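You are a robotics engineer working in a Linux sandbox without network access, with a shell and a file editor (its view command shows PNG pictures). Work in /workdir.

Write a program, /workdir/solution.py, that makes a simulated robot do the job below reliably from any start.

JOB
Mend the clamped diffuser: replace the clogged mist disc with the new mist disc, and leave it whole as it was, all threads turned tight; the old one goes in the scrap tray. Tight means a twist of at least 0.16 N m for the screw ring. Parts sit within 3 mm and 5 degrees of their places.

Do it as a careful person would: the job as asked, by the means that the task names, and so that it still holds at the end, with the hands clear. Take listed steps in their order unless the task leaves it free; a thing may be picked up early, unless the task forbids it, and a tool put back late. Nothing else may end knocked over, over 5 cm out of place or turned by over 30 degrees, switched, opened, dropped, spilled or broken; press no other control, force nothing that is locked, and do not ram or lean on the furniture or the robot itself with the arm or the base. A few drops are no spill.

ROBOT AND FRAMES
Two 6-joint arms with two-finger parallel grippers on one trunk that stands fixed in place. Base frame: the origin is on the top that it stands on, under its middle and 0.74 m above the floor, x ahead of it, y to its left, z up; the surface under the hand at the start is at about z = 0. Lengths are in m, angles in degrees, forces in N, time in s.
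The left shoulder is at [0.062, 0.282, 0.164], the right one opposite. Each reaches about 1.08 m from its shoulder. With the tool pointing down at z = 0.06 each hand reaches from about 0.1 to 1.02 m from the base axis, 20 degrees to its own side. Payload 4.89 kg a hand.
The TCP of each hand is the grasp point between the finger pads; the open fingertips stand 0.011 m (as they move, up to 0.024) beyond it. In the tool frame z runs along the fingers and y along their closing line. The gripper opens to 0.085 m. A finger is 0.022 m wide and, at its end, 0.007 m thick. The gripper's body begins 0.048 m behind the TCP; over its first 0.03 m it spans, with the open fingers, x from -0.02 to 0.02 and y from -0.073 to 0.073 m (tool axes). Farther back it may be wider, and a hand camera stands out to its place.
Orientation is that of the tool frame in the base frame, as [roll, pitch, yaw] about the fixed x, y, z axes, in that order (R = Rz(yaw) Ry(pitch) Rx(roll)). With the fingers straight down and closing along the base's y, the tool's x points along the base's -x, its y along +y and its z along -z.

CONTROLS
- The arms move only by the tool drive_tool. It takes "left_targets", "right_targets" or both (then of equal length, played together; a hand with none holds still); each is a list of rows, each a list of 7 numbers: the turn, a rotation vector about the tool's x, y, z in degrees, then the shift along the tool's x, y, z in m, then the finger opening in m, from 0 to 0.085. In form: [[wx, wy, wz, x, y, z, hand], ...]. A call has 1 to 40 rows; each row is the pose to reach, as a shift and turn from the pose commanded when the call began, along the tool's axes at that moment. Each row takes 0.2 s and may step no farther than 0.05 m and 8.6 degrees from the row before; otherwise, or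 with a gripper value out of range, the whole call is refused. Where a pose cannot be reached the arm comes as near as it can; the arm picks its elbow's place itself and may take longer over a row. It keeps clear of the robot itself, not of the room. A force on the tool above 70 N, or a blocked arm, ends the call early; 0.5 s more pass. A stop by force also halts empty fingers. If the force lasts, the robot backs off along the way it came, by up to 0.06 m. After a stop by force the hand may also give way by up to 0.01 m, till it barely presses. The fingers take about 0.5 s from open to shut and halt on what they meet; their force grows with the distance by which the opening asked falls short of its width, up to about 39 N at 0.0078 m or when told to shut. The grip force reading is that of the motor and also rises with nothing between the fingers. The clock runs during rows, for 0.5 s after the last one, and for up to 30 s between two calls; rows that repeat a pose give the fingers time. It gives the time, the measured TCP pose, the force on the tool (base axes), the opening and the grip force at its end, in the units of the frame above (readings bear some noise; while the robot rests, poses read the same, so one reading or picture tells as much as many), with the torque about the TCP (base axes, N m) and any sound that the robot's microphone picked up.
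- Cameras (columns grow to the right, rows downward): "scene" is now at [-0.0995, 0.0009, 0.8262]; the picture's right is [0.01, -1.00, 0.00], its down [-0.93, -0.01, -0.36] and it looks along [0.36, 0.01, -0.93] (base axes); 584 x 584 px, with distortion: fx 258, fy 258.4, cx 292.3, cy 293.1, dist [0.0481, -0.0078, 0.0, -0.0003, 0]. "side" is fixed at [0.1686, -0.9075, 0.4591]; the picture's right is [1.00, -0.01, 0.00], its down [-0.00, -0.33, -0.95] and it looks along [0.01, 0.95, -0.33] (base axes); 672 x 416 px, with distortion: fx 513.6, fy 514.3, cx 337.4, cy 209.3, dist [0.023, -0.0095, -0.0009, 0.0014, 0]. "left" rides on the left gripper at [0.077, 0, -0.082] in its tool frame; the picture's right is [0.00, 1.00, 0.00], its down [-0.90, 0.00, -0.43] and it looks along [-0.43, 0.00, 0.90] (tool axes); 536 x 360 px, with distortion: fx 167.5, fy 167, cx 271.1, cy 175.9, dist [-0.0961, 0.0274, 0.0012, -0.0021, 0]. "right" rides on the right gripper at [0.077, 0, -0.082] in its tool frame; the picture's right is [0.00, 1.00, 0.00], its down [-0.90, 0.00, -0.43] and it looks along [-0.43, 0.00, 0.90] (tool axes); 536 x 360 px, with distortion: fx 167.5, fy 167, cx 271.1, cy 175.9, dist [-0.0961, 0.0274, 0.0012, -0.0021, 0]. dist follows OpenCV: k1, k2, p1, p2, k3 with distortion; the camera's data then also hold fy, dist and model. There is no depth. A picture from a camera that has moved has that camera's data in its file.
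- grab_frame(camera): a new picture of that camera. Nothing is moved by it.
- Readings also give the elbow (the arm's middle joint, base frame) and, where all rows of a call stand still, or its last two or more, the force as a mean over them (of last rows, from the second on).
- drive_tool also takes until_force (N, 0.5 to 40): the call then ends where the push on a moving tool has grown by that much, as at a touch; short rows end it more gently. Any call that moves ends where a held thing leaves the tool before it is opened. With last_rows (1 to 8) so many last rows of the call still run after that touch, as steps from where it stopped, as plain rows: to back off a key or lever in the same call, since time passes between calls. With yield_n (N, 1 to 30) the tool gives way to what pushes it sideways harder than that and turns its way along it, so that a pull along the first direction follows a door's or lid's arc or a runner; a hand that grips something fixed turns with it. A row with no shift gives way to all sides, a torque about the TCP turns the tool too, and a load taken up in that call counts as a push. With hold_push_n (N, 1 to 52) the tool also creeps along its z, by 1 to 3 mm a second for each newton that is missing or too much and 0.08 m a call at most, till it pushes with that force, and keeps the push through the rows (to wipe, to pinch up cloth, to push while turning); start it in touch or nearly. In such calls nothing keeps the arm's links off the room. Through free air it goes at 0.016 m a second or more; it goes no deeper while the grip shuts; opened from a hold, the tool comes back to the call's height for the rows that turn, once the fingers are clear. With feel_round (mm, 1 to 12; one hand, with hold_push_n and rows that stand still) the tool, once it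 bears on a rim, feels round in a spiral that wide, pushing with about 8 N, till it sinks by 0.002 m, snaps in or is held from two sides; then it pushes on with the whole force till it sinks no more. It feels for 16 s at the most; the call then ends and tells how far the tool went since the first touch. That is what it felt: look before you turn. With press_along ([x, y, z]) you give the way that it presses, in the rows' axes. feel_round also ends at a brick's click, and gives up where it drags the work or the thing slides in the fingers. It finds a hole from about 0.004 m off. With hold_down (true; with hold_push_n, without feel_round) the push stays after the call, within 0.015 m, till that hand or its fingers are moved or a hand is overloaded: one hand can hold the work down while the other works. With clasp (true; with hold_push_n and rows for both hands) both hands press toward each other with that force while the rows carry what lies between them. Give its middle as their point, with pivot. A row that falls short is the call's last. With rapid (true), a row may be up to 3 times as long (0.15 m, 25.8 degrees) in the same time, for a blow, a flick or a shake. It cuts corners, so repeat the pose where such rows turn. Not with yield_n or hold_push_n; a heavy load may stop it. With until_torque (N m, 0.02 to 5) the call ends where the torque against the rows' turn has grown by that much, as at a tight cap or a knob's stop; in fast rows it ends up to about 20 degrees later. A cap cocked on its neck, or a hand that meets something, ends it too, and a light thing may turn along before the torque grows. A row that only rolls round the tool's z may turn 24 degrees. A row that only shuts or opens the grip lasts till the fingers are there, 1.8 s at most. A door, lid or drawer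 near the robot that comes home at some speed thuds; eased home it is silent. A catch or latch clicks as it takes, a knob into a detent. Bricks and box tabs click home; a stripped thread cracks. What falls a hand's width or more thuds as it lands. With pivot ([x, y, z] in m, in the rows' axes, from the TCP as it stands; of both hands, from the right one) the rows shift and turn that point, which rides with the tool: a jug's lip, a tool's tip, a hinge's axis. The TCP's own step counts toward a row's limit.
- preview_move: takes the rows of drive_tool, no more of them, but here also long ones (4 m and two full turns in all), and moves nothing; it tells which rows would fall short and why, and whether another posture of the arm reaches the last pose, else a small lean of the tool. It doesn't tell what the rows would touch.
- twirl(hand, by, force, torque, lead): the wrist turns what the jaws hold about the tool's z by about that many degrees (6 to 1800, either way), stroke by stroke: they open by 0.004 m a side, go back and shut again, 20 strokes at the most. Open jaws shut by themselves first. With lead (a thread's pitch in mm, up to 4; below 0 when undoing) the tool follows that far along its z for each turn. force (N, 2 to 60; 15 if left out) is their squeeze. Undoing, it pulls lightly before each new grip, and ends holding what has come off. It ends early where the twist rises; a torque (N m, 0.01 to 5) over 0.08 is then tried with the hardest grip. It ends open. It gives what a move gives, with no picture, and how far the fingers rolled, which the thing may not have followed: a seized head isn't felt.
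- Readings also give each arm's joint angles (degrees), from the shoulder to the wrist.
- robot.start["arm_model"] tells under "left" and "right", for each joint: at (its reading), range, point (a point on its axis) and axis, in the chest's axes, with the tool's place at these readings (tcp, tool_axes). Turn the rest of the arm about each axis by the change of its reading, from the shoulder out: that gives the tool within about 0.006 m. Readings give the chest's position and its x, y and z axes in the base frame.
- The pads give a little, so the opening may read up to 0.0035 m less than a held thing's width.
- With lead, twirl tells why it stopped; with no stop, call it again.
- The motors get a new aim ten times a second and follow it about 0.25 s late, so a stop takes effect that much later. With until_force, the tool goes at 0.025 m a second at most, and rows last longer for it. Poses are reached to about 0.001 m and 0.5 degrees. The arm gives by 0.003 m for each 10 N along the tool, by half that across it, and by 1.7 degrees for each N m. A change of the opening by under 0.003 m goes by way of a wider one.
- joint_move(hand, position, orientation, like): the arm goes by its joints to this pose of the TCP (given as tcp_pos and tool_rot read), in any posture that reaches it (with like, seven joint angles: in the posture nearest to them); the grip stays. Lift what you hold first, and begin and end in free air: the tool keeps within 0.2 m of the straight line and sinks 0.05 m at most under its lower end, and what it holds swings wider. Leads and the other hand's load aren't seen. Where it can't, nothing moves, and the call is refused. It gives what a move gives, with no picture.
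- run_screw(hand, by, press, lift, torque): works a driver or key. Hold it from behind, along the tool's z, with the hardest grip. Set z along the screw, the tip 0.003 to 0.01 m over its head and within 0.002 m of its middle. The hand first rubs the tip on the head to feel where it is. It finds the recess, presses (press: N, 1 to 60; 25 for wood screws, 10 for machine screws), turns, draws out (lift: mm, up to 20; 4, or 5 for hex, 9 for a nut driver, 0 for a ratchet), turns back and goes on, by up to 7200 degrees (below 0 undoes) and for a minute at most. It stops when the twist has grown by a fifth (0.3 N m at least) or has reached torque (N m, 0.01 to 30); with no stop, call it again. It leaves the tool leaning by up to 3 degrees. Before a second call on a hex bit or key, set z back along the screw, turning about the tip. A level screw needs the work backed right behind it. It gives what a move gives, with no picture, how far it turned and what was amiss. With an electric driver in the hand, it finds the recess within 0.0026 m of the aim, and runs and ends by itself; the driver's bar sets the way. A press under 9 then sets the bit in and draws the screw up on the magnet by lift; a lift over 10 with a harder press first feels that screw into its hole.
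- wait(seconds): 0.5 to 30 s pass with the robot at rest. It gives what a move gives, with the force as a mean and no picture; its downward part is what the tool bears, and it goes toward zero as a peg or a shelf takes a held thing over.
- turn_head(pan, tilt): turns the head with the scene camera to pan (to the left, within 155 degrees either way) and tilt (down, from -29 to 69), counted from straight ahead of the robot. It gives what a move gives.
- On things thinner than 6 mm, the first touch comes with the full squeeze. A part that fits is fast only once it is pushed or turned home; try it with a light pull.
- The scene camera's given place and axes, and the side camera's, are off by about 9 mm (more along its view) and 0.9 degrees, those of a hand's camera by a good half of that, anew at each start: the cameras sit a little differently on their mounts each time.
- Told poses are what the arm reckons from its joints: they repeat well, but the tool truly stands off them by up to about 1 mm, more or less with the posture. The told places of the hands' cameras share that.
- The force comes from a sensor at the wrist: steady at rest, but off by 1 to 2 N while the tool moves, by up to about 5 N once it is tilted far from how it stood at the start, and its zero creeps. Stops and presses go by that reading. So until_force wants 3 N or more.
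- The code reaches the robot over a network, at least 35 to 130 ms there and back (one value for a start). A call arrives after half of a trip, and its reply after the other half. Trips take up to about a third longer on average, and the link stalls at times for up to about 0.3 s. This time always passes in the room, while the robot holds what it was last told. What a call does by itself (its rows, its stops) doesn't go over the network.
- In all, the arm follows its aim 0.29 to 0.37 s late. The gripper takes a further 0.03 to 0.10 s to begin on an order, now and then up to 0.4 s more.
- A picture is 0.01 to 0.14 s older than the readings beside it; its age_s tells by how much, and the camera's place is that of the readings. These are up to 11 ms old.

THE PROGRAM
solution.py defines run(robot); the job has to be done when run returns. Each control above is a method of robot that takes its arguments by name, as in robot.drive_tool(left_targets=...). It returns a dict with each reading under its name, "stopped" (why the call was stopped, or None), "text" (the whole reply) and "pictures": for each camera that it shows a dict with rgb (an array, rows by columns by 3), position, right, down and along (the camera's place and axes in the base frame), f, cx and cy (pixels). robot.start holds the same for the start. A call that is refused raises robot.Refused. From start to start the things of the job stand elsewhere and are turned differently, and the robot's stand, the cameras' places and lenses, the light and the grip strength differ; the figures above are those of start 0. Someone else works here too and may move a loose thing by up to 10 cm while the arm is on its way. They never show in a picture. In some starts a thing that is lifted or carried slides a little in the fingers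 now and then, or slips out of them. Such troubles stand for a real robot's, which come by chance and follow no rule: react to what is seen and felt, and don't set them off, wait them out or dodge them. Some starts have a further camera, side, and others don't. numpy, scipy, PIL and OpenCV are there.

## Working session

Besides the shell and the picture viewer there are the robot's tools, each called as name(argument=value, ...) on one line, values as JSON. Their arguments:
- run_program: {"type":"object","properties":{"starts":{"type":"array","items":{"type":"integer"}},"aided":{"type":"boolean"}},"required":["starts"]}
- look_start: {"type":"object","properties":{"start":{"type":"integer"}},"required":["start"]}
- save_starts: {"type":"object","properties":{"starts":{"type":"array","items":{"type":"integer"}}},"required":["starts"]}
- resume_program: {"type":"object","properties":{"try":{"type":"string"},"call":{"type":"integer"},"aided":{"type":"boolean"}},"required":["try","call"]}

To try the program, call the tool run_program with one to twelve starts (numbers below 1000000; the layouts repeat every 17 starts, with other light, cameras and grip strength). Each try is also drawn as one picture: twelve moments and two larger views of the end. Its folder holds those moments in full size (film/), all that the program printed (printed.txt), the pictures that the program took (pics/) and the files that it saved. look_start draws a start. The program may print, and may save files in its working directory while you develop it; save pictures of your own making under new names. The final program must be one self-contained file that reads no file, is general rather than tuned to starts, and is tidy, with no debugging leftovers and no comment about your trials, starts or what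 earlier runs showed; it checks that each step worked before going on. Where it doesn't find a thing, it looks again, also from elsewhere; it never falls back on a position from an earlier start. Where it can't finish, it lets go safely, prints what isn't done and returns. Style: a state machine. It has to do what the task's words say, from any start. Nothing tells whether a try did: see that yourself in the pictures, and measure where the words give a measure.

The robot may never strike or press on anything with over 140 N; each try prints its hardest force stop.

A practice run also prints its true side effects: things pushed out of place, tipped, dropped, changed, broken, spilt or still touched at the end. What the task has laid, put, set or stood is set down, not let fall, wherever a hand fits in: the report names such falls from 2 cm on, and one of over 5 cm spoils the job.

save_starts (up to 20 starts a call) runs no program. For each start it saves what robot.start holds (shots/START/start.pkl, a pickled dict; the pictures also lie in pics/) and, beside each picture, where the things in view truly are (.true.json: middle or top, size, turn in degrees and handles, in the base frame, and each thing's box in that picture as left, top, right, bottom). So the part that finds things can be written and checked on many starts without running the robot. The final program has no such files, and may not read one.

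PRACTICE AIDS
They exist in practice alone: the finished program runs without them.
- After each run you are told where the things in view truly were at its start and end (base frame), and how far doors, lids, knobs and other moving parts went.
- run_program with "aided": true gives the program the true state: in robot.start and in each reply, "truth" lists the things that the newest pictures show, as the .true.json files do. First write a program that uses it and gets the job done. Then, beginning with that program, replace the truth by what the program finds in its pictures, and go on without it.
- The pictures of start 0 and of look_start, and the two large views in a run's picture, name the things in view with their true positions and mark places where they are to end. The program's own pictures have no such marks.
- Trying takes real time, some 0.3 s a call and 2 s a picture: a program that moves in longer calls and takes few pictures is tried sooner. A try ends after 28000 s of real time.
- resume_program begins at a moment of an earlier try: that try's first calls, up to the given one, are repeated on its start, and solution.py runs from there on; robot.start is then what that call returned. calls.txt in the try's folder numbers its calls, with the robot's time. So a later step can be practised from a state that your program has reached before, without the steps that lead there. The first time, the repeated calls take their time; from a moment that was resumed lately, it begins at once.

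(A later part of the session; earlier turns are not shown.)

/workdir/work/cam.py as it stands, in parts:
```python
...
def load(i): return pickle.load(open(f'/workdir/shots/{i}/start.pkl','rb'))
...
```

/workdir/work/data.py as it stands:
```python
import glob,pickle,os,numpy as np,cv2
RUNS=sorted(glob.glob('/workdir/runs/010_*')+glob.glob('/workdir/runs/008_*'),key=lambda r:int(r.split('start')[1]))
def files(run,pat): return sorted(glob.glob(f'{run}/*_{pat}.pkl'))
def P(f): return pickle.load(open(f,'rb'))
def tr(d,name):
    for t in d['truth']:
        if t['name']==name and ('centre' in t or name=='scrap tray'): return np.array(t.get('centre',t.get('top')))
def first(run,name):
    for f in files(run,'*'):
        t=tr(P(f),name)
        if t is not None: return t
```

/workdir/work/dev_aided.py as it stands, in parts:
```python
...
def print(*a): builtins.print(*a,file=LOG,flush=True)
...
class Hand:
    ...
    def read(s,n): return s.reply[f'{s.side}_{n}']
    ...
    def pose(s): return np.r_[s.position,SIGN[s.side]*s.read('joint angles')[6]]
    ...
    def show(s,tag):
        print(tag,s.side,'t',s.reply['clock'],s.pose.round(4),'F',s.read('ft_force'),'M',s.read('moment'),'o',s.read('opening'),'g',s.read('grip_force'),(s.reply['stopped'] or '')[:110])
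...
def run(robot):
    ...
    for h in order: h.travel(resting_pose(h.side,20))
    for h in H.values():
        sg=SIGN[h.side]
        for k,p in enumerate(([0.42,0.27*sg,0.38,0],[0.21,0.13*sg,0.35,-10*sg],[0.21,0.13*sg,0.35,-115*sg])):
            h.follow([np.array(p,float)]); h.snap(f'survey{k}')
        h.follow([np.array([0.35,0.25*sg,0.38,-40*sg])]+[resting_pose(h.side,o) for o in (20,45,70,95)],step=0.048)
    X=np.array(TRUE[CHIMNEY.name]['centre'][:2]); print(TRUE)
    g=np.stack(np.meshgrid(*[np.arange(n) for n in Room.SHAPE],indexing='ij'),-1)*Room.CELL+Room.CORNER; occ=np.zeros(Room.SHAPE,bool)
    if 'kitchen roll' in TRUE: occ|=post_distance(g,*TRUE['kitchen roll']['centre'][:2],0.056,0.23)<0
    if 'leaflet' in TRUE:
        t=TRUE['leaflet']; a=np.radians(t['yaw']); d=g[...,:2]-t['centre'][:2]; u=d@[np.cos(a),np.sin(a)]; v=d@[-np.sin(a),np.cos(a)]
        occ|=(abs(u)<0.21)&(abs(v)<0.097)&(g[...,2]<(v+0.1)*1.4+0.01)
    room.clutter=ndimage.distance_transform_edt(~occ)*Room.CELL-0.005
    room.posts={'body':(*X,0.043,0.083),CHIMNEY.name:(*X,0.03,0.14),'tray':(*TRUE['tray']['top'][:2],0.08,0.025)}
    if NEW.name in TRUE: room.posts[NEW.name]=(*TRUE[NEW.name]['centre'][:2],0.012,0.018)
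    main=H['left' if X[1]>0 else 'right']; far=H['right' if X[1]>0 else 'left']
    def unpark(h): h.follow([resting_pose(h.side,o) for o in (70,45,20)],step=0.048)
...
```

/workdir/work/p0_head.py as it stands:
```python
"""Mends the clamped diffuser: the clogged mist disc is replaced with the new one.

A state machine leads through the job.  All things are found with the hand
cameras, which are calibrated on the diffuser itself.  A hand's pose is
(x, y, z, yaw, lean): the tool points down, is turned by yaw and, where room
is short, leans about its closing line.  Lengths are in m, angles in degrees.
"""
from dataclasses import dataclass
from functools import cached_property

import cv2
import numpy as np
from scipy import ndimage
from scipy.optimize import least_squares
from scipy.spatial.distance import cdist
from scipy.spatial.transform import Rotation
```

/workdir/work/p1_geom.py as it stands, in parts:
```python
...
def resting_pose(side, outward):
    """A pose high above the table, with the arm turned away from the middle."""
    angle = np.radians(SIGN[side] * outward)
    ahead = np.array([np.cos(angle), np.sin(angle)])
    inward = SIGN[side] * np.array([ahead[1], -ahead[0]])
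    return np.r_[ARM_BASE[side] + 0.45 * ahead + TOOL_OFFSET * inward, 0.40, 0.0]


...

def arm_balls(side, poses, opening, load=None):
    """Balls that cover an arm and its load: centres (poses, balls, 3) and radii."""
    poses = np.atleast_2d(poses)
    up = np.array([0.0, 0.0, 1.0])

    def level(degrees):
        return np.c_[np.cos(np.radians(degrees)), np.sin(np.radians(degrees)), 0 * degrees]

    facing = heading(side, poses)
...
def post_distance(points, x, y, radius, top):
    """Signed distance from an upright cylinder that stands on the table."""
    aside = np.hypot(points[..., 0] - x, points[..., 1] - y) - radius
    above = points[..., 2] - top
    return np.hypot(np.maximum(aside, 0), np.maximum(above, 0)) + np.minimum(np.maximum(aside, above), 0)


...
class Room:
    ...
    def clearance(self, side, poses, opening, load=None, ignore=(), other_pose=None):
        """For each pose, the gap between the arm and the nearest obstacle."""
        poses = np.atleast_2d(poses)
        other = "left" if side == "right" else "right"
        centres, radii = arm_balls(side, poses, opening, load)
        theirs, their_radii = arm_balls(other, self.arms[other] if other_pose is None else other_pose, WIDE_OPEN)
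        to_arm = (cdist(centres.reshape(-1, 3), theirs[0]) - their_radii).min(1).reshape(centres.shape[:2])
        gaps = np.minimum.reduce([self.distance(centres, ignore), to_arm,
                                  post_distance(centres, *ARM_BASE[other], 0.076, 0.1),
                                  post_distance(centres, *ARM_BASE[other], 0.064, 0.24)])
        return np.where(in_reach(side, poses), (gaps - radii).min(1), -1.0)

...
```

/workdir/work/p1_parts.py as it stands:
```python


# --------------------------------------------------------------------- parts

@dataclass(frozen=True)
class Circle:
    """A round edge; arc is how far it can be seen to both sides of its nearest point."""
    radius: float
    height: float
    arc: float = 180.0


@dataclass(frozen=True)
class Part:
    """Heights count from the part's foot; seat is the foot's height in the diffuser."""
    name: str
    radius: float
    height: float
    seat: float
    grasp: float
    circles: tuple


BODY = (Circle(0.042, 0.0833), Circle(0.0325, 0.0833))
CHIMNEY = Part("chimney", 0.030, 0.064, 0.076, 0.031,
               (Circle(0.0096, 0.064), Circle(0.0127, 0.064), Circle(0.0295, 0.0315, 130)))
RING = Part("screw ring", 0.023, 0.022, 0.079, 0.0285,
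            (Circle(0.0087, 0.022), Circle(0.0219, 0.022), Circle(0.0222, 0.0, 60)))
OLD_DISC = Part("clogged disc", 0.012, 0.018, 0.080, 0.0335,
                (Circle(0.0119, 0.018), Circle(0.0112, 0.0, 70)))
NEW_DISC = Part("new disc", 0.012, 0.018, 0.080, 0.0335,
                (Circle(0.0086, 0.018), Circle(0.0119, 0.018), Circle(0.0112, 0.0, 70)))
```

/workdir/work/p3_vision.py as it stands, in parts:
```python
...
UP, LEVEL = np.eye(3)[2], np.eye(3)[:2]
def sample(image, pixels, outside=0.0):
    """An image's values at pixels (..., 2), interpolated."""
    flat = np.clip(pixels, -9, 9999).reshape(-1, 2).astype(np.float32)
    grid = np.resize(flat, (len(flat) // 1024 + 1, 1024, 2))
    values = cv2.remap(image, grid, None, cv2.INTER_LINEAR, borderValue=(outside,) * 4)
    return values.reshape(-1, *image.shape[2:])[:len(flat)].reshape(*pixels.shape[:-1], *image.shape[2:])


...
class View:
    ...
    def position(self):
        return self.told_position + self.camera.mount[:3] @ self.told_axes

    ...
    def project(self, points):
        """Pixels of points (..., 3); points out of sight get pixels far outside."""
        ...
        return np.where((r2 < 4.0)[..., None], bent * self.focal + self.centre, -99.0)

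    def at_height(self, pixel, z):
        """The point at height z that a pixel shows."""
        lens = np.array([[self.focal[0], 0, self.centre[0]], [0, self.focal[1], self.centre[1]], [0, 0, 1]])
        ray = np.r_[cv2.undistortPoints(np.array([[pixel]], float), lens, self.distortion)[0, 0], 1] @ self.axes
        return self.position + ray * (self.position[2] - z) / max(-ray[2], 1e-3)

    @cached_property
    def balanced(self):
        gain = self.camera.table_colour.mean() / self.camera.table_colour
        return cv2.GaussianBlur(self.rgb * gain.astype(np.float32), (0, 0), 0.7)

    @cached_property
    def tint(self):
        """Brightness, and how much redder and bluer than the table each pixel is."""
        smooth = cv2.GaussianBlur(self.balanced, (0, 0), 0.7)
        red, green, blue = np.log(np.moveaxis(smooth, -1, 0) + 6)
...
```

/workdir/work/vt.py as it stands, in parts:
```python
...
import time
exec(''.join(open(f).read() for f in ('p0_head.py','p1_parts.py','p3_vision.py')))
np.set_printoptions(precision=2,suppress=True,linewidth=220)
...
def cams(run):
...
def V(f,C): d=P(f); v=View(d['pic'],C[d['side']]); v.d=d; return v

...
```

```bash
cd /workdir/work; python3 - <<'E'
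s=open('p3_vision.py').read()
a=s.index("    def at_height"); b=s.index("    @cached_property\n    def balanced")
s=s[:a]+'''    def at_height(self, pixels, z):
        """The points (x, y) at height z that pixels show."""
        lens = np.array([[self.focal[0], 0, self.centre[0]], [0, self.focal[1], self.centre[1]], [0, 0, 1]])
        plain = cv2.undistortPoints(pixels.reshape(-1, 1, 2).astype(float), lens, self.distortion)[:, 0]
        rays = np.c_[plain, np.ones(len(plain))] @ self.axes
        return self.position[:2] + rays[:, :2] * (self.position[2] - z) / np.maximum(-rays[:, 2:], 1e-3)

'''+s[b:]
a=s.index("    @cached_property\n    def colours")
s=s[:a]+'''    def coloured(self, colour):
        """The pixels that have a colour."""
        light, red, blue = self.tint
        usual = np.median(light[self.table]) if self.table.any() else 128
        plain = (np.abs(red - blue) < 0.12) & (red + blue > 0.14)
        return {"white": plain & (light > 1.2 * usual),
                "grey": plain & (light < 1.1 * usual) & (light > 0.25 * usual),
                "blue": (blue - red > 0.17) & (light > 25),
                "brown": (red - blue > 0.35) & (blue < -0.15) & (light > 25),
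                "red": (red > 0.55) & (blue > -0.15)}[colour]

    def sightings(self, colour, radius, height):
        """Where patches of a colour and size lie on the table: rows of (x, y, weight)."""
        mask = cv2.morphologyEx(self.coloured(colour).astype(np.uint8), cv2.MORPH_CLOSE, np.ones((3, 3), np.uint8))
        angles = np.radians(np.arange(0, 360, 10))
        around = np.c_[np.cos(angles), np.sin(angles)] * (1.7 * radius + 0.35 * height + 0.008)
        table, found = self.table.astype(np.float32), []
        for contour in cv2.findContours(mask, cv2.RETR_EXTERNAL, cv2.CHAIN_APPROX_SIMPLE)[0]:
            hull = cv2.convexHull(contour)
            if cv2.contourArea(hull) < 12:
                continue
            patch = cv2.moments(self.at_height(hull, height).astype(np.float32) * 1000)
            size = np.sqrt(patch["m00"] / np.pi) / 1000 / radius
            if 0.6 < size < 1.7:
                middle = np.array([patch["m10"], patch["m01"]]) / patch["m00"] / 1000
                alone = sample(table, self.project((middle + around) @ LEVEL)).mean()
                if alone > 0.3:
                    found.append([*middle, alone * min(size, 1.0) ** 2])
        return np.reshape(found, (-1, 3))

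'''+s[a:]
s+='''

def likely_places(views, colour, radius, height):
    """The places where the views show a thing, the best attested first."""
    left = np.concatenate([view.sightings(colour, radius, height) for view in views])
    places = []
    while len(left):
        near = cdist(left[:, :2], left[:, :2]) < 0.025 + 0.4 * radius
        group = near[np.argmax(near @ left[:, 2])]
        places.append((np.average(left[group, :2], axis=0, weights=left[group, 2] ** 2), left[group, 2].sum()))
        left = left[~group]
    return places
'''
open('p3_vision.py','w').write(s)
E
cat > sv.py <<'E'
from vt import *
for name,look,pats in (('diffuser chimney',('white',0.04,0.1),['survey?']),('scrap tray',('red',0.064,0.012),['survey?']),('mist disc',('blue',0.012,0.013),['survey?']),('screw ring',('grey',0.022,0.022),['bare','lifted_clogged_mist_disc','calfar0']),('diffuser chimney',('white',0.03,0.035),['bare','hover_clogged_mist_disc','calfar0'])):
    print(name)
    for run in RUNS:
        C=cams(run); vs=[V(f,C) for p in pats for f in files(run,p)]
        T=[tr(v.d,name) for v in vs]; T=[t for t in T if t is not None]
        if not T: print('   ',run[-7:],'unseen'); continue
        pl=likely_places(vs,*look)
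        print('   ',run[-7:],' '.join(f'[{np.linalg.norm(p-T[0][:2])*1000:.0f}mm w{w:.1f}]' for p,w in pl[:4]),len(pl))
E
python3 sv.py
```

```text
diffuser chimney
    _start1 [8mm w3.2] [647mm w0.7] [650mm w0.6] [658mm w0.5] 4
    _start2 [15mm w3.3] [621mm w0.4] [651mm w0.4] [674mm w0.3] 4
    _start3 [19mm w2.9] [706mm w0.6] 2
    _start4 [8mm w2.6] [553mm w0.9] [467mm w0.4] [433mm w0.4] 4
    _start5 [12mm w2.8] [374mm w0.6] [681mm w0.2] [197mm w0.2] 5
    _start6 [14mm w3.2] [198mm w0.9] [687mm w0.6] [651mm w0.5] 8
    _start7 [10mm w3.6] [643mm w0.6] [716mm w0.2] 3
    _start8 [11mm w3.3] [633mm w0.7] [659mm w0.4] [587mm w0.3] 4
    _start9 [6mm w3.2] [533mm w0.3] [373mm w0.3] [507mm w0.3] 5
    start10 [9mm w2.7] [667mm w0.7] [700mm w0.6] [653mm w0.2] 6
    start11 [12mm w3.5] [688mm w0.5] [583mm w0.4] [263mm w0.2] 5
    start12 [12mm w2.7] [699mm w0.5] [286mm w0.2] 3
    start13 [12mm w3.2] [658mm w0.3] [560mm w0.2] 3
    start14 [10mm w3.2] [655mm w0.6] 2
    start15 [14mm w3.1] [232mm w0.5] [307mm w0.5] [567mm w0.4] 8
    start16 [11mm w3.2] [290mm w0.6] [367mm w0.4] [653mm w0.4] 5
scrap tray
    _start1 [3mm w4.3] 1
    _start2 [2mm w4.3] 1
    _start3 [6mm w3.1] 1
    _start4 [2mm w2.4] 1
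    _start5 [2mm w3.4] 1
    _start6 [3mm w4.5] 1
    _start7 [2mm w4.1] 1
    _start8 [3mm w4.4] 1
    _start9 [2mm w3.8] 1
    start10 [1mm w3.9] 1
    start11 [4mm w4.7] 1
    start12 [1mm w3.7] 1
    start13 [0mm w4.3] 1
    start14 [2mm w4.4] 1
    start15 [8mm w3.9] 1
    start16 [2mm w4.5] 1
mist disc
    _start1 [2mm w5.4] [681mm w0.5] 2
    _start2 [7mm w2.6] 1
    _start3 [8mm w3.3] [757mm w0.2] 2
    _start4 [6mm w3.8] 1
    _start5 [5mm w2.8] 1
    _start6 [5mm w3.1] [297mm w0.3] 2
    _start7 [1mm w4.9] [637mm w0.4] 2
    _start8 [2mm w2.1] [800mm w0.5] 2
    _start9 [3mm w4.6] [728mm w0.4] [285mm w0.2] 3
    start10 [1mm w2.0] 1
    start11 [2mm w4.8] [494mm w0.5] [631mm w0.3] 3
    start12 [6mm w4.6] [555mm w0.5] [545mm w0.3] 3
    start13 [3mm w3.2] [611mm w0.5] [579mm w0.5] 3
    start14 [2mm w3.8] [558mm w0.2] 2
    start15 [2mm w2.8] [672mm w0.5] 2
    start16 [3mm w4.7] [459mm w0.4] [803mm w0.4] [511mm w0.3] 4
screw ring
    _start1 [323mm w0.7] [217mm w0.6] [16mm w0.5] [456mm w0.4] 9
    _start2 [18mm w1.1] [302mm w0.5] [226mm w0.4] [102mm w0.3] 5
    _start3 [213mm w1.0] [88mm w0.7] [7mm w0.5] [254mm w0.3] 4
    _start4 [110mm w0.9] [121mm w0.8] [10mm w0.7] [46mm w0.5] 11
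    _start5 [387mm w0.6] [135mm w0.5] [10mm w0.4] [351mm w0.3] 5
    _start6 [16mm w1.0] [253mm w1.0] [185mm w0.9] [387mm w0.7] 9
    _start7 [5mm w2.4] [118mm w0.5] [835mm w0.5] [276mm w0.4] 10
    _start8 [9mm w1.0] [257mm w0.7] [392mm w0.6] [155mm w0.4] 6
    _start9 [144mm w0.5] [202mm w0.5] [497mm w0.5] 3
    start10 [419mm w0.7] [16mm w0.5] [112mm w0.3] [212mm w0.2] 4
    start11 [2mm w2.0] [235mm w0.8] [592mm w0.4] [556mm w0.4] 9
    start12 [15mm w0.8] [72mm w0.2] 2
    start13 [13mm w1.2] [275mm w1.1] [391mm w0.7] [204mm w0.5] 9
    start14 [15mm w1.6] [261mm w1.2] [312mm w0.9] [89mm w0.4] 6
    start15 [4mm w1.3] [147mm w0.6] [347mm w0.5] [65mm w0.3] 10
    start16 [3mm w2.0] [202mm w0.8] [238mm w0.6] [196mm w0.5] 6
diffuser chimney
    _start1 [4mm w2.6] [171mm w0.9] [413mm w0.3] [459mm w0.2] 4
    _start2 [3mm w1.6] [173mm w0.6] [224mm w0.1] 3
    _start3 [10mm w2.5] [143mm w1.0] [208mm w0.3] [146mm w0.2] 4
    _start4 [2mm w2.2] [132mm w1.1] [106mm w0.4] 3
    _start5 [6mm w1.9] [316mm w0.5] [157mm w0.3] [108mm w0.3] 6
    _start6 [6mm w2.7] [518mm w0.4] [270mm w0.4] 3
    _start7 [6mm w1.9] [357mm w0.5] [215mm w0.3] [78mm w0.2] 4
    _start8 [5mm w2.7] [142mm w0.4] [172mm w0.3] [274mm w0.3] 4
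    _start9 [11mm w0.4] 1
    start10 [4mm w2.5] [150mm w0.5] [174mm w0.4] [103mm w0.4] 5
    start11 [12mm w1.6] [180mm w1.4] [219mm w0.1] 3
    start12 [86mm w0.3] 1
    start13 [0mm w2.6] [267mm w0.8] [506mm w0.6] [142mm w0.4] 5
    start14 [5mm w2.6] [265mm w0.9] [426mm w0.5] [360mm w0.5] 6
    start15 [10mm w2.9] [138mm w0.9] [350mm w0.6] [369mm w0.5] 6
    start16 [6mm w2.0] [348mm w0.4] [242mm w0.3] 3
```

```bash
cd /workdir/work; cp p1_geom.py old_geom.py; rm p1_geom.py; sed -i '/^UP, LEVEL = /,+2d' p3_vision.py; cat > p2_geom.py <<'E'


# ------------------------------------------------------------ robot and room

UP, LEVEL = np.eye(3)[2], np.eye(3)[:2]
SIGN = {"left": 1, "right": -1}
OTHER = {"left": "right", "right": "left"}
ARM_BASE = {side: np.array([0.06, 0.42 * sign]) for side, sign in SIGN.items()}
SHOULDER_Z, UPPER_ARM, FOREARM = 0.164, 0.425, 0.392
TOOL_OFFSET, WRIST_LENGTH, TOOL_LENGTH = 0.134, 0.1, 0.242
NEAREST, FARTHEST = 0.258, 0.86
WIDE_OPEN = 0.085
HIGH_Z = 0.4
AMPLE = 0.025


def level(degrees):
    angle = np.radians(degrees)
    return np.stack([np.cos(angle), np.sin(angle), 0 * angle], axis=-1)


def tool_frame(poses):
    """The tool's axes as columns, for one pose or many."""
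    poses = np.asarray(poses, float)
    return Rotation.from_euler("ZY", poses[..., 3:] + [0, 180], degrees=True).as_matrix()


def heading(side, points):
    """The way an arm faces when its last joint is over a point."""
    offset = np.asarray(points)[..., :2] - ARM_BASE[side]
    distance = np.maximum(np.linalg.norm(offset, axis=-1), TOOL_OFFSET)
    return np.degrees(np.arctan2(offset[..., 1], offset[..., 0]) + SIGN[side] * np.arcsin(TOOL_OFFSET / distance))


def upright(side, point, wrist=0.0):
    """The pose at a point with the tool straight down, turned by wrist against the arm."""
    return np.r_[point, heading(side, point) + wrist, 0.0]


def resting_pose(side, outward):
    """A pose high above the table, with the arm turned away from the middle."""
    facing = SIGN[side] * outward
    offset = 0.45 * level(facing) + TOOL_OFFSET * level(facing - SIGN[side] * 90)
    return np.r_[ARM_BASE[side] + offset[:2], HIGH_Z, facing, 0.0]


def shifted(pose, shift):
    return pose + np.r_[shift, 0.0, 0.0]


def subdivide(side, corners, step):
    """Poses on arcs round the arm's base from corner to corner, the first corner left out."""
    poses = []
    for a, b in zip(corners, corners[1:]):
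        ends = [complex(*(pose[:2] - ARM_BASE[side])) for pose in (a, b)]
        radii, angles = np.abs(ends), np.angle(ends)
        length = np.linalg.norm([radii.max() * np.ptp(angles), np.ptp(radii), b[2] - a[2]])
        count = max(1, int(np.ceil(max(length / step, np.linalg.norm(b[3:] - a[3:]) / 8.0))))
        for t in np.arange(1, count + 1) / count:
            offset = (radii @ [1 - t, t]) * np.exp(1j * (angles @ [1 - t, t]))
            poses.append(np.r_[ARM_BASE[side] + [offset.real, offset.imag], a[2:] + t * (b[2:] - a[2:])])
    return np.array(poses)


def arm_balls(side, poses, opening, load=None):
    """Balls that cover an arm and its load: centres (poses, balls, 3), radii, and which poses it can take."""
    poses = np.atleast_2d(poses)
    tcp = poses[:, :3]
    x, y, z = np.moveaxis(tool_frame(poses), -1, 0)
    last_joint = tcp - TOOL_LENGTH * z
    facing = heading(side, last_joint)
    ahead, inward = level(facing), level(facing - 90 * SIGN[side])
    onward = SIGN[side] * np.cross(inward, z)
    onward /= np.linalg.norm(onward, axis=1, keepdims=True)
    shoulder = np.r_[ARM_BASE[side], SHOULDER_Z] + 0 * tcp
    wrist = last_joint - WRIST_LENGTH * onward - TOOL_OFFSET * inward
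    out, rise = ((wrist - shoulder) * ahead).sum(1), wrist[:, 2] - SHOULDER_Z
    span = np.hypot(out, rise)
    slant = np.arctan2(out, rise) - np.arccos(np.clip(
        (UPPER_ARM ** 2 + span ** 2 - FOREARM ** 2) / (2 * UPPER_ARM * span), -1, 1))
    elbow = shoulder + UPPER_ARM * (np.sin(slant)[:, None] * ahead + np.cos(slant)[:, None] * UP)
    links = [
        (shoulder + 0.06 * inward, shoulder + 0.155 * inward, 0.066, 3),
        (shoulder + 0.138 * inward, elbow + 0.138 * inward, 0.056, 9),
        (elbow + 0.155 * inward, elbow, 0.064, 4),
        (elbow, wrist, 0.044, 9),
        (wrist - 0.015 * inward, wrist + TOOL_OFFSET * inward, 0.045, 5),
        (wrist + TOOL_OFFSET * inward - 0.02 * onward, last_joint, 0.045, 4),
        (tcp - 0.26 * z, tcp - 0.085 * z, 0.042, 6),
    ]
    balls = [(a + t * (b - a), radius) for a, b, radius, count in links for t in np.linspace(0, 1, count)]
    tip = 0.024 - 0.013 * (opening / WIDE_OPEN) ** 3
    for way in (-y, y):
        finger = tcp + way * opening / 2
        balls += [(finger + 0.002 * way + (tip - 0.011) * z, 0.011),
                  (finger + 0.006 * way - 0.008 * z, 0.012),
                  (finger + 0.010 * way - 0.030 * z, 0.016),
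                  (tcp + (0.034 + opening / 4) * way - 0.062 * z, 0.02)]
    balls += [(tcp + 0.085 * x - 0.098 * z, 0.026), (tcp - 0.034 * x - 0.075 * z, 0.026)]
    if load:
        balls.append((tcp + (load.grasp - 0.7 * load.radius) * z, 1.2 * load.radius))
    distance = np.linalg.norm(last_joint[:, :2] - ARM_BASE[side], axis=1)
    possible = ((distance >= NEAREST) & (distance <= FARTHEST) & (np.abs(facing) < 160)
                & (np.abs(poses[:, 3] - facing) < 162))
    return np.stack([centre for centre, _ in balls], axis=1), np.array([r for _, r in balls]), possible


def post_distance(points, x, y, radius, top):
    """Signed distance from an upright cylinder that stands on the table."""
    aside = np.hypot(points[..., 0] - x, points[..., 1] - y) - radius
    above = points[..., 2] - top
    return np.hypot(np.maximum(aside, 0), np.maximum(above, 0)) + np.minimum(np.maximum(aside, above), 0)


def mast_distance(points):
    """Distance from the robot's camera mast: its foot, its bracket, its pole and its head."""
    foot = post_distance(points, 0.0, 0.0, 0.05, 0.08)
    beyond = np.abs(points - [-0.02, 0.0, 0.1]) - [0.096, 0.029, 0.017]
    bracket = np.linalg.norm(np.maximum(beyond, 0), axis=-1) + np.minimum(beyond.max(-1), 0)
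    root, way = np.array([-0.003, 0.0, 0.115]), np.array([-0.218, 0.0, 0.976])
    along = np.clip((points - root) @ way, 0, 0.7)
    pole = np.linalg.norm(points - root - along[..., None] * way, axis=-1) - 0.021
    head = np.linalg.norm(points - [-0.15, 0.0, 0.8], axis=-1) - 0.12
    return np.minimum.reduce([foot, bracket, pole, head])


class Room:
    """What stands in the arms' way: the robot, the job's things (posts) and other clutter."""

    CELL = 0.01
    CORNER = np.array([-0.5, -0.8, 0.0])
    SHAPE = (120, 160, 34)

    def __init__(self):
        self.points = self.CORNER + self.CELL * np.moveaxis(np.indices(self.SHAPE), 0, -1)
        self.empty = np.zeros(self.SHAPE, bool)
        self.posts = {}
        self.arms = {}
        self.clutter = np.ones(self.SHAPE)
        self.bare = np.zeros(self.SHAPE[:2])

    def carve(self, views):
        """Maps the clutter: all is empty through which a view sees the table."""
        for view in views:
            table = ndimage.binary_erosion(view.table).astype(np.float32)
            self.empty[~self.empty] = sample(table, view.project(self.points[~self.empty])) > 0.5
        ground = self.points[:, :, 0]
        patches, _ = ndimage.label(ndimage.binary_opening(self.empty[:, :, 0], iterations=2))
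        seen = patches == 1 + np.argmax(np.bincount(patches.ravel(), minlength=2)[1:])
        top = cv2.fillConvexPoly(np.zeros(seen.shape, np.uint8), cv2.convexHull(cv2.findNonZero(seen.astype(np.uint8))), 1)
        fixed = [(0.0, 0.0, 0.05, 1.0)] + [(*base, 0.08, 1.0) for base in ARM_BASE.values()]
        known = np.minimum.reduce([post_distance(ground, *post) for post in fixed + list(self.posts.values())]) < 0.035
        covered = ndimage.binary_opening((top > 0) & ~self.empty[:, :, 0] & ~known, iterations=2)
        filled = (ndimage.binary_dilation(covered, iterations=3) & ~known)[..., None] & ~self.empty
        filled &= self.points[..., 2] < 0.285
        if filled.any():
            self.clutter = self.CELL * (ndimage.distance_transform_edt(~filled) - 0.5)
        self.bare = self.CELL * ndimage.distance_transform_edt(self.empty[:, :, 0])

    def distance(self, points, ignore=()):
        """Distance of points from all that stands on the table."""
        cells = np.moveaxis((points - self.CORNER) / self.CELL, -1, 0)
        found = [mast_distance(points), ndimage.map_coordinates(self.clutter, cells, order=1, cval=1.0)]
        found += [post_distance(points, *post) for name, post in self.posts.items() if name not in ignore]
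        return np.minimum.reduce(found)

    def clearance(self, side, poses, opening, load=None, ignore=(), other_pose=None):
        """For each pose, the gap between the arm and the nearest obstacle."""
        other = OTHER[side]
        centres, radii, possible = arm_balls(side, poses, opening, load)
        theirs, their_radii, _ = arm_balls(other, self.arms[other] if other_pose is None else other_pose, WIDE_OPEN)
        to_arm = np.minimum.reduce([
            (cdist(centres.reshape(-1, 3), theirs[0]) - their_radii).min(1).reshape(centres.shape[:2]),
            post_distance(centres, *ARM_BASE[other], 0.076, 0.1),
            post_distance(centres, *ARM_BASE[other], 0.064, 0.24)]) - radii
        hand = centres[:, 34:]
        to_self = np.minimum((np.linalg.norm(hand[:, :, None] - centres[:, None, :7], axis=-1) - radii[:7]).min(2),
                             post_distance(hand, *ARM_BASE[side], 0.076, 0.1)) - radii[34:]
        gaps = np.minimum.reduce([(self.distance(centres, ignore) - radii).min(1),
                                  to_arm.min(1) - 0.012, to_self.min(1) - 0.012])
        return np.where(possible, gaps, -1.0)

    def route(self, side, start, goal, opening, load=None):
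        """The corners of a low, short and clear way from start to goal (up, across, down), or None."""
        lowest = max(start[2], goal[2])
        heights = [lowest] + [z for z in (0.11, 0.14, 0.17, 0.21, 0.27, 0.33, HIGH_Z) if z > lowest + 0.015]
        needed = min(0.004, self.clearance(side, [start, goal], opening, load).min() - 0.003)
        detours = [np.array([x, y]) for x in (0.14, 0.22, 0.30, 0.40) for y in np.arange(-0.3, 0.31, 0.1)]
        best_cost, best = np.inf, None
        for via in [None] + detours:
            for z in heights:
                corners = [start, np.r_[start[:2], z, start[3:]], np.r_[goal[:2], z, goal[3:]], goal]
                if via is not None:
                    before, after = np.linalg.norm(via - start[:2]), np.linalg.norm(via - goal[:2])
                    corners.insert(2, np.r_[via, z, (after * start[3:] + before * goal[3:]) / (before + after + 1e-9)])
                cost = np.linalg.norm(np.diff(np.array(corners)[:, :3], axis=0), axis=1).sum()
                if cost >= best_cost:
                    continue
                gaps = self.clearance(side, subdivide(side, corners, 0.015), opening, load)
                cost += 0.5 * (np.maximum(1 - gaps / AMPLE, 0) ** 2).sum()
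                if cost < best_cost and gaps.min() > max(needed, -0.05):
                    best_cost, best = cost, corners[1:]
        return best
E
sed -i "s/('p0_head.py','p1_parts.py','p3_vision.py')/('p0_head.py','p1_parts.py','p2_geom.py','p3_vision.py')/" vt.py
cat > rm.py <<'E'
from vt import *
print(tool_frame([0,0,0,0,0]),tool_frame([0,0,0,30,20]),Rotation.from_euler('z',30,degrees=True).as_matrix()@np.diag([-1,1,-1])@Rotation.from_euler('y',20,degrees=True).as_matrix())
old={}; exec(open('p0_head.py').read()+open('old_geom.py').read(),old)
for s in SIGN:
    print(abs(old['arm_balls'](s,[0.2,0.05,0.1,30],0.05)[0]-arm_balls(s,upright(s,[0.2,0.05,0.1],30),0.05)[0]).max())
ims=[]
for run in RUNS:
    C=cams(run); vs=[V(f,C) for f in files(run,'survey?')]
    room=Room(); X=likely_places(vs,'white',0.04,0.1)[0][0]; T=likely_places(vs,'red',0.064,0.012)[0][0]
    room.posts={'body':(*X,0.075,0.083),'tray':(*T,0.075,0.025)}
    t=time.time(); room.carve(vs); t=time.time()-t
    H=((room.clutter<0)*room.points[...,2]).max(2); im=np.zeros(H.shape+(3,),np.uint8); im[room.empty[:,:,0]]=(60,130,60)
    m=(room.clutter<0).any(2); im[m]=cv2.applyColorMap((H/0.3*255).astype(np.uint8),cv2.COLORMAP_JET)[m]
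    im=cv2.resize(im,None,fx=2.6,fy=2.6,interpolation=cv2.INTER_NEAREST)
    px=lambda p:tuple(((np.array(p[:2])-Room.CORNER[:2])[::-1]/0.01*2.6+1.3).astype(int).tolist())
    tt={t['name']:t for v in vs for t in v.d['truth']}
    if 'kitchen roll' in tt: cv2.circle(im,px(tt['kitchen roll']['centre']),int(5.6*2.6),(255,255,255),1)
    if 'leaflet' in tt:
        a=np.radians(tt['leaflet']['yaw']); c=np.array(tt['leaflet']['centre'][:2]); u=np.array([np.cos(a),np.sin(a)]); v=np.array([-u[1],u[0]])
        cv2.polylines(im,[np.array([px(c+i*0.21*u+j*0.097*v) for i,j in((1,1),(1,-1),(-1,-1),(-1,1))])],True,(255,255,255),1)
    cv2.circle(im,px(X),11,(255,255,0),1); cv2.circle(im,px(first(run,'mist disc')),3,(255,0,255),-1); cv2.putText(im,run[-7:],(3,15),0,0.5,(255,255,255)); ims.append(im)
print(t); cv2.imwrite('v.png',np.vstack([np.hstack(ims[i:i+4]) for i in range(0,16,4)]))
E
python3 rm.py
```

```text
[[-1.  0.  0.]
 [ 0.  1.  0.]
 [-0.  0. -1.]] [[-0.81 -0.5  -0.3 ]
 [-0.47  0.87 -0.17]
 [ 0.34  0.   -0.94]] [[-0.81 -0.5  -0.3 ]
 [-0.47  0.87 -0.17]
 [ 0.34  0.   -0.94]]
1.1102230246251565e-16
5.551115123125783e-17
0.6205868721008301
```

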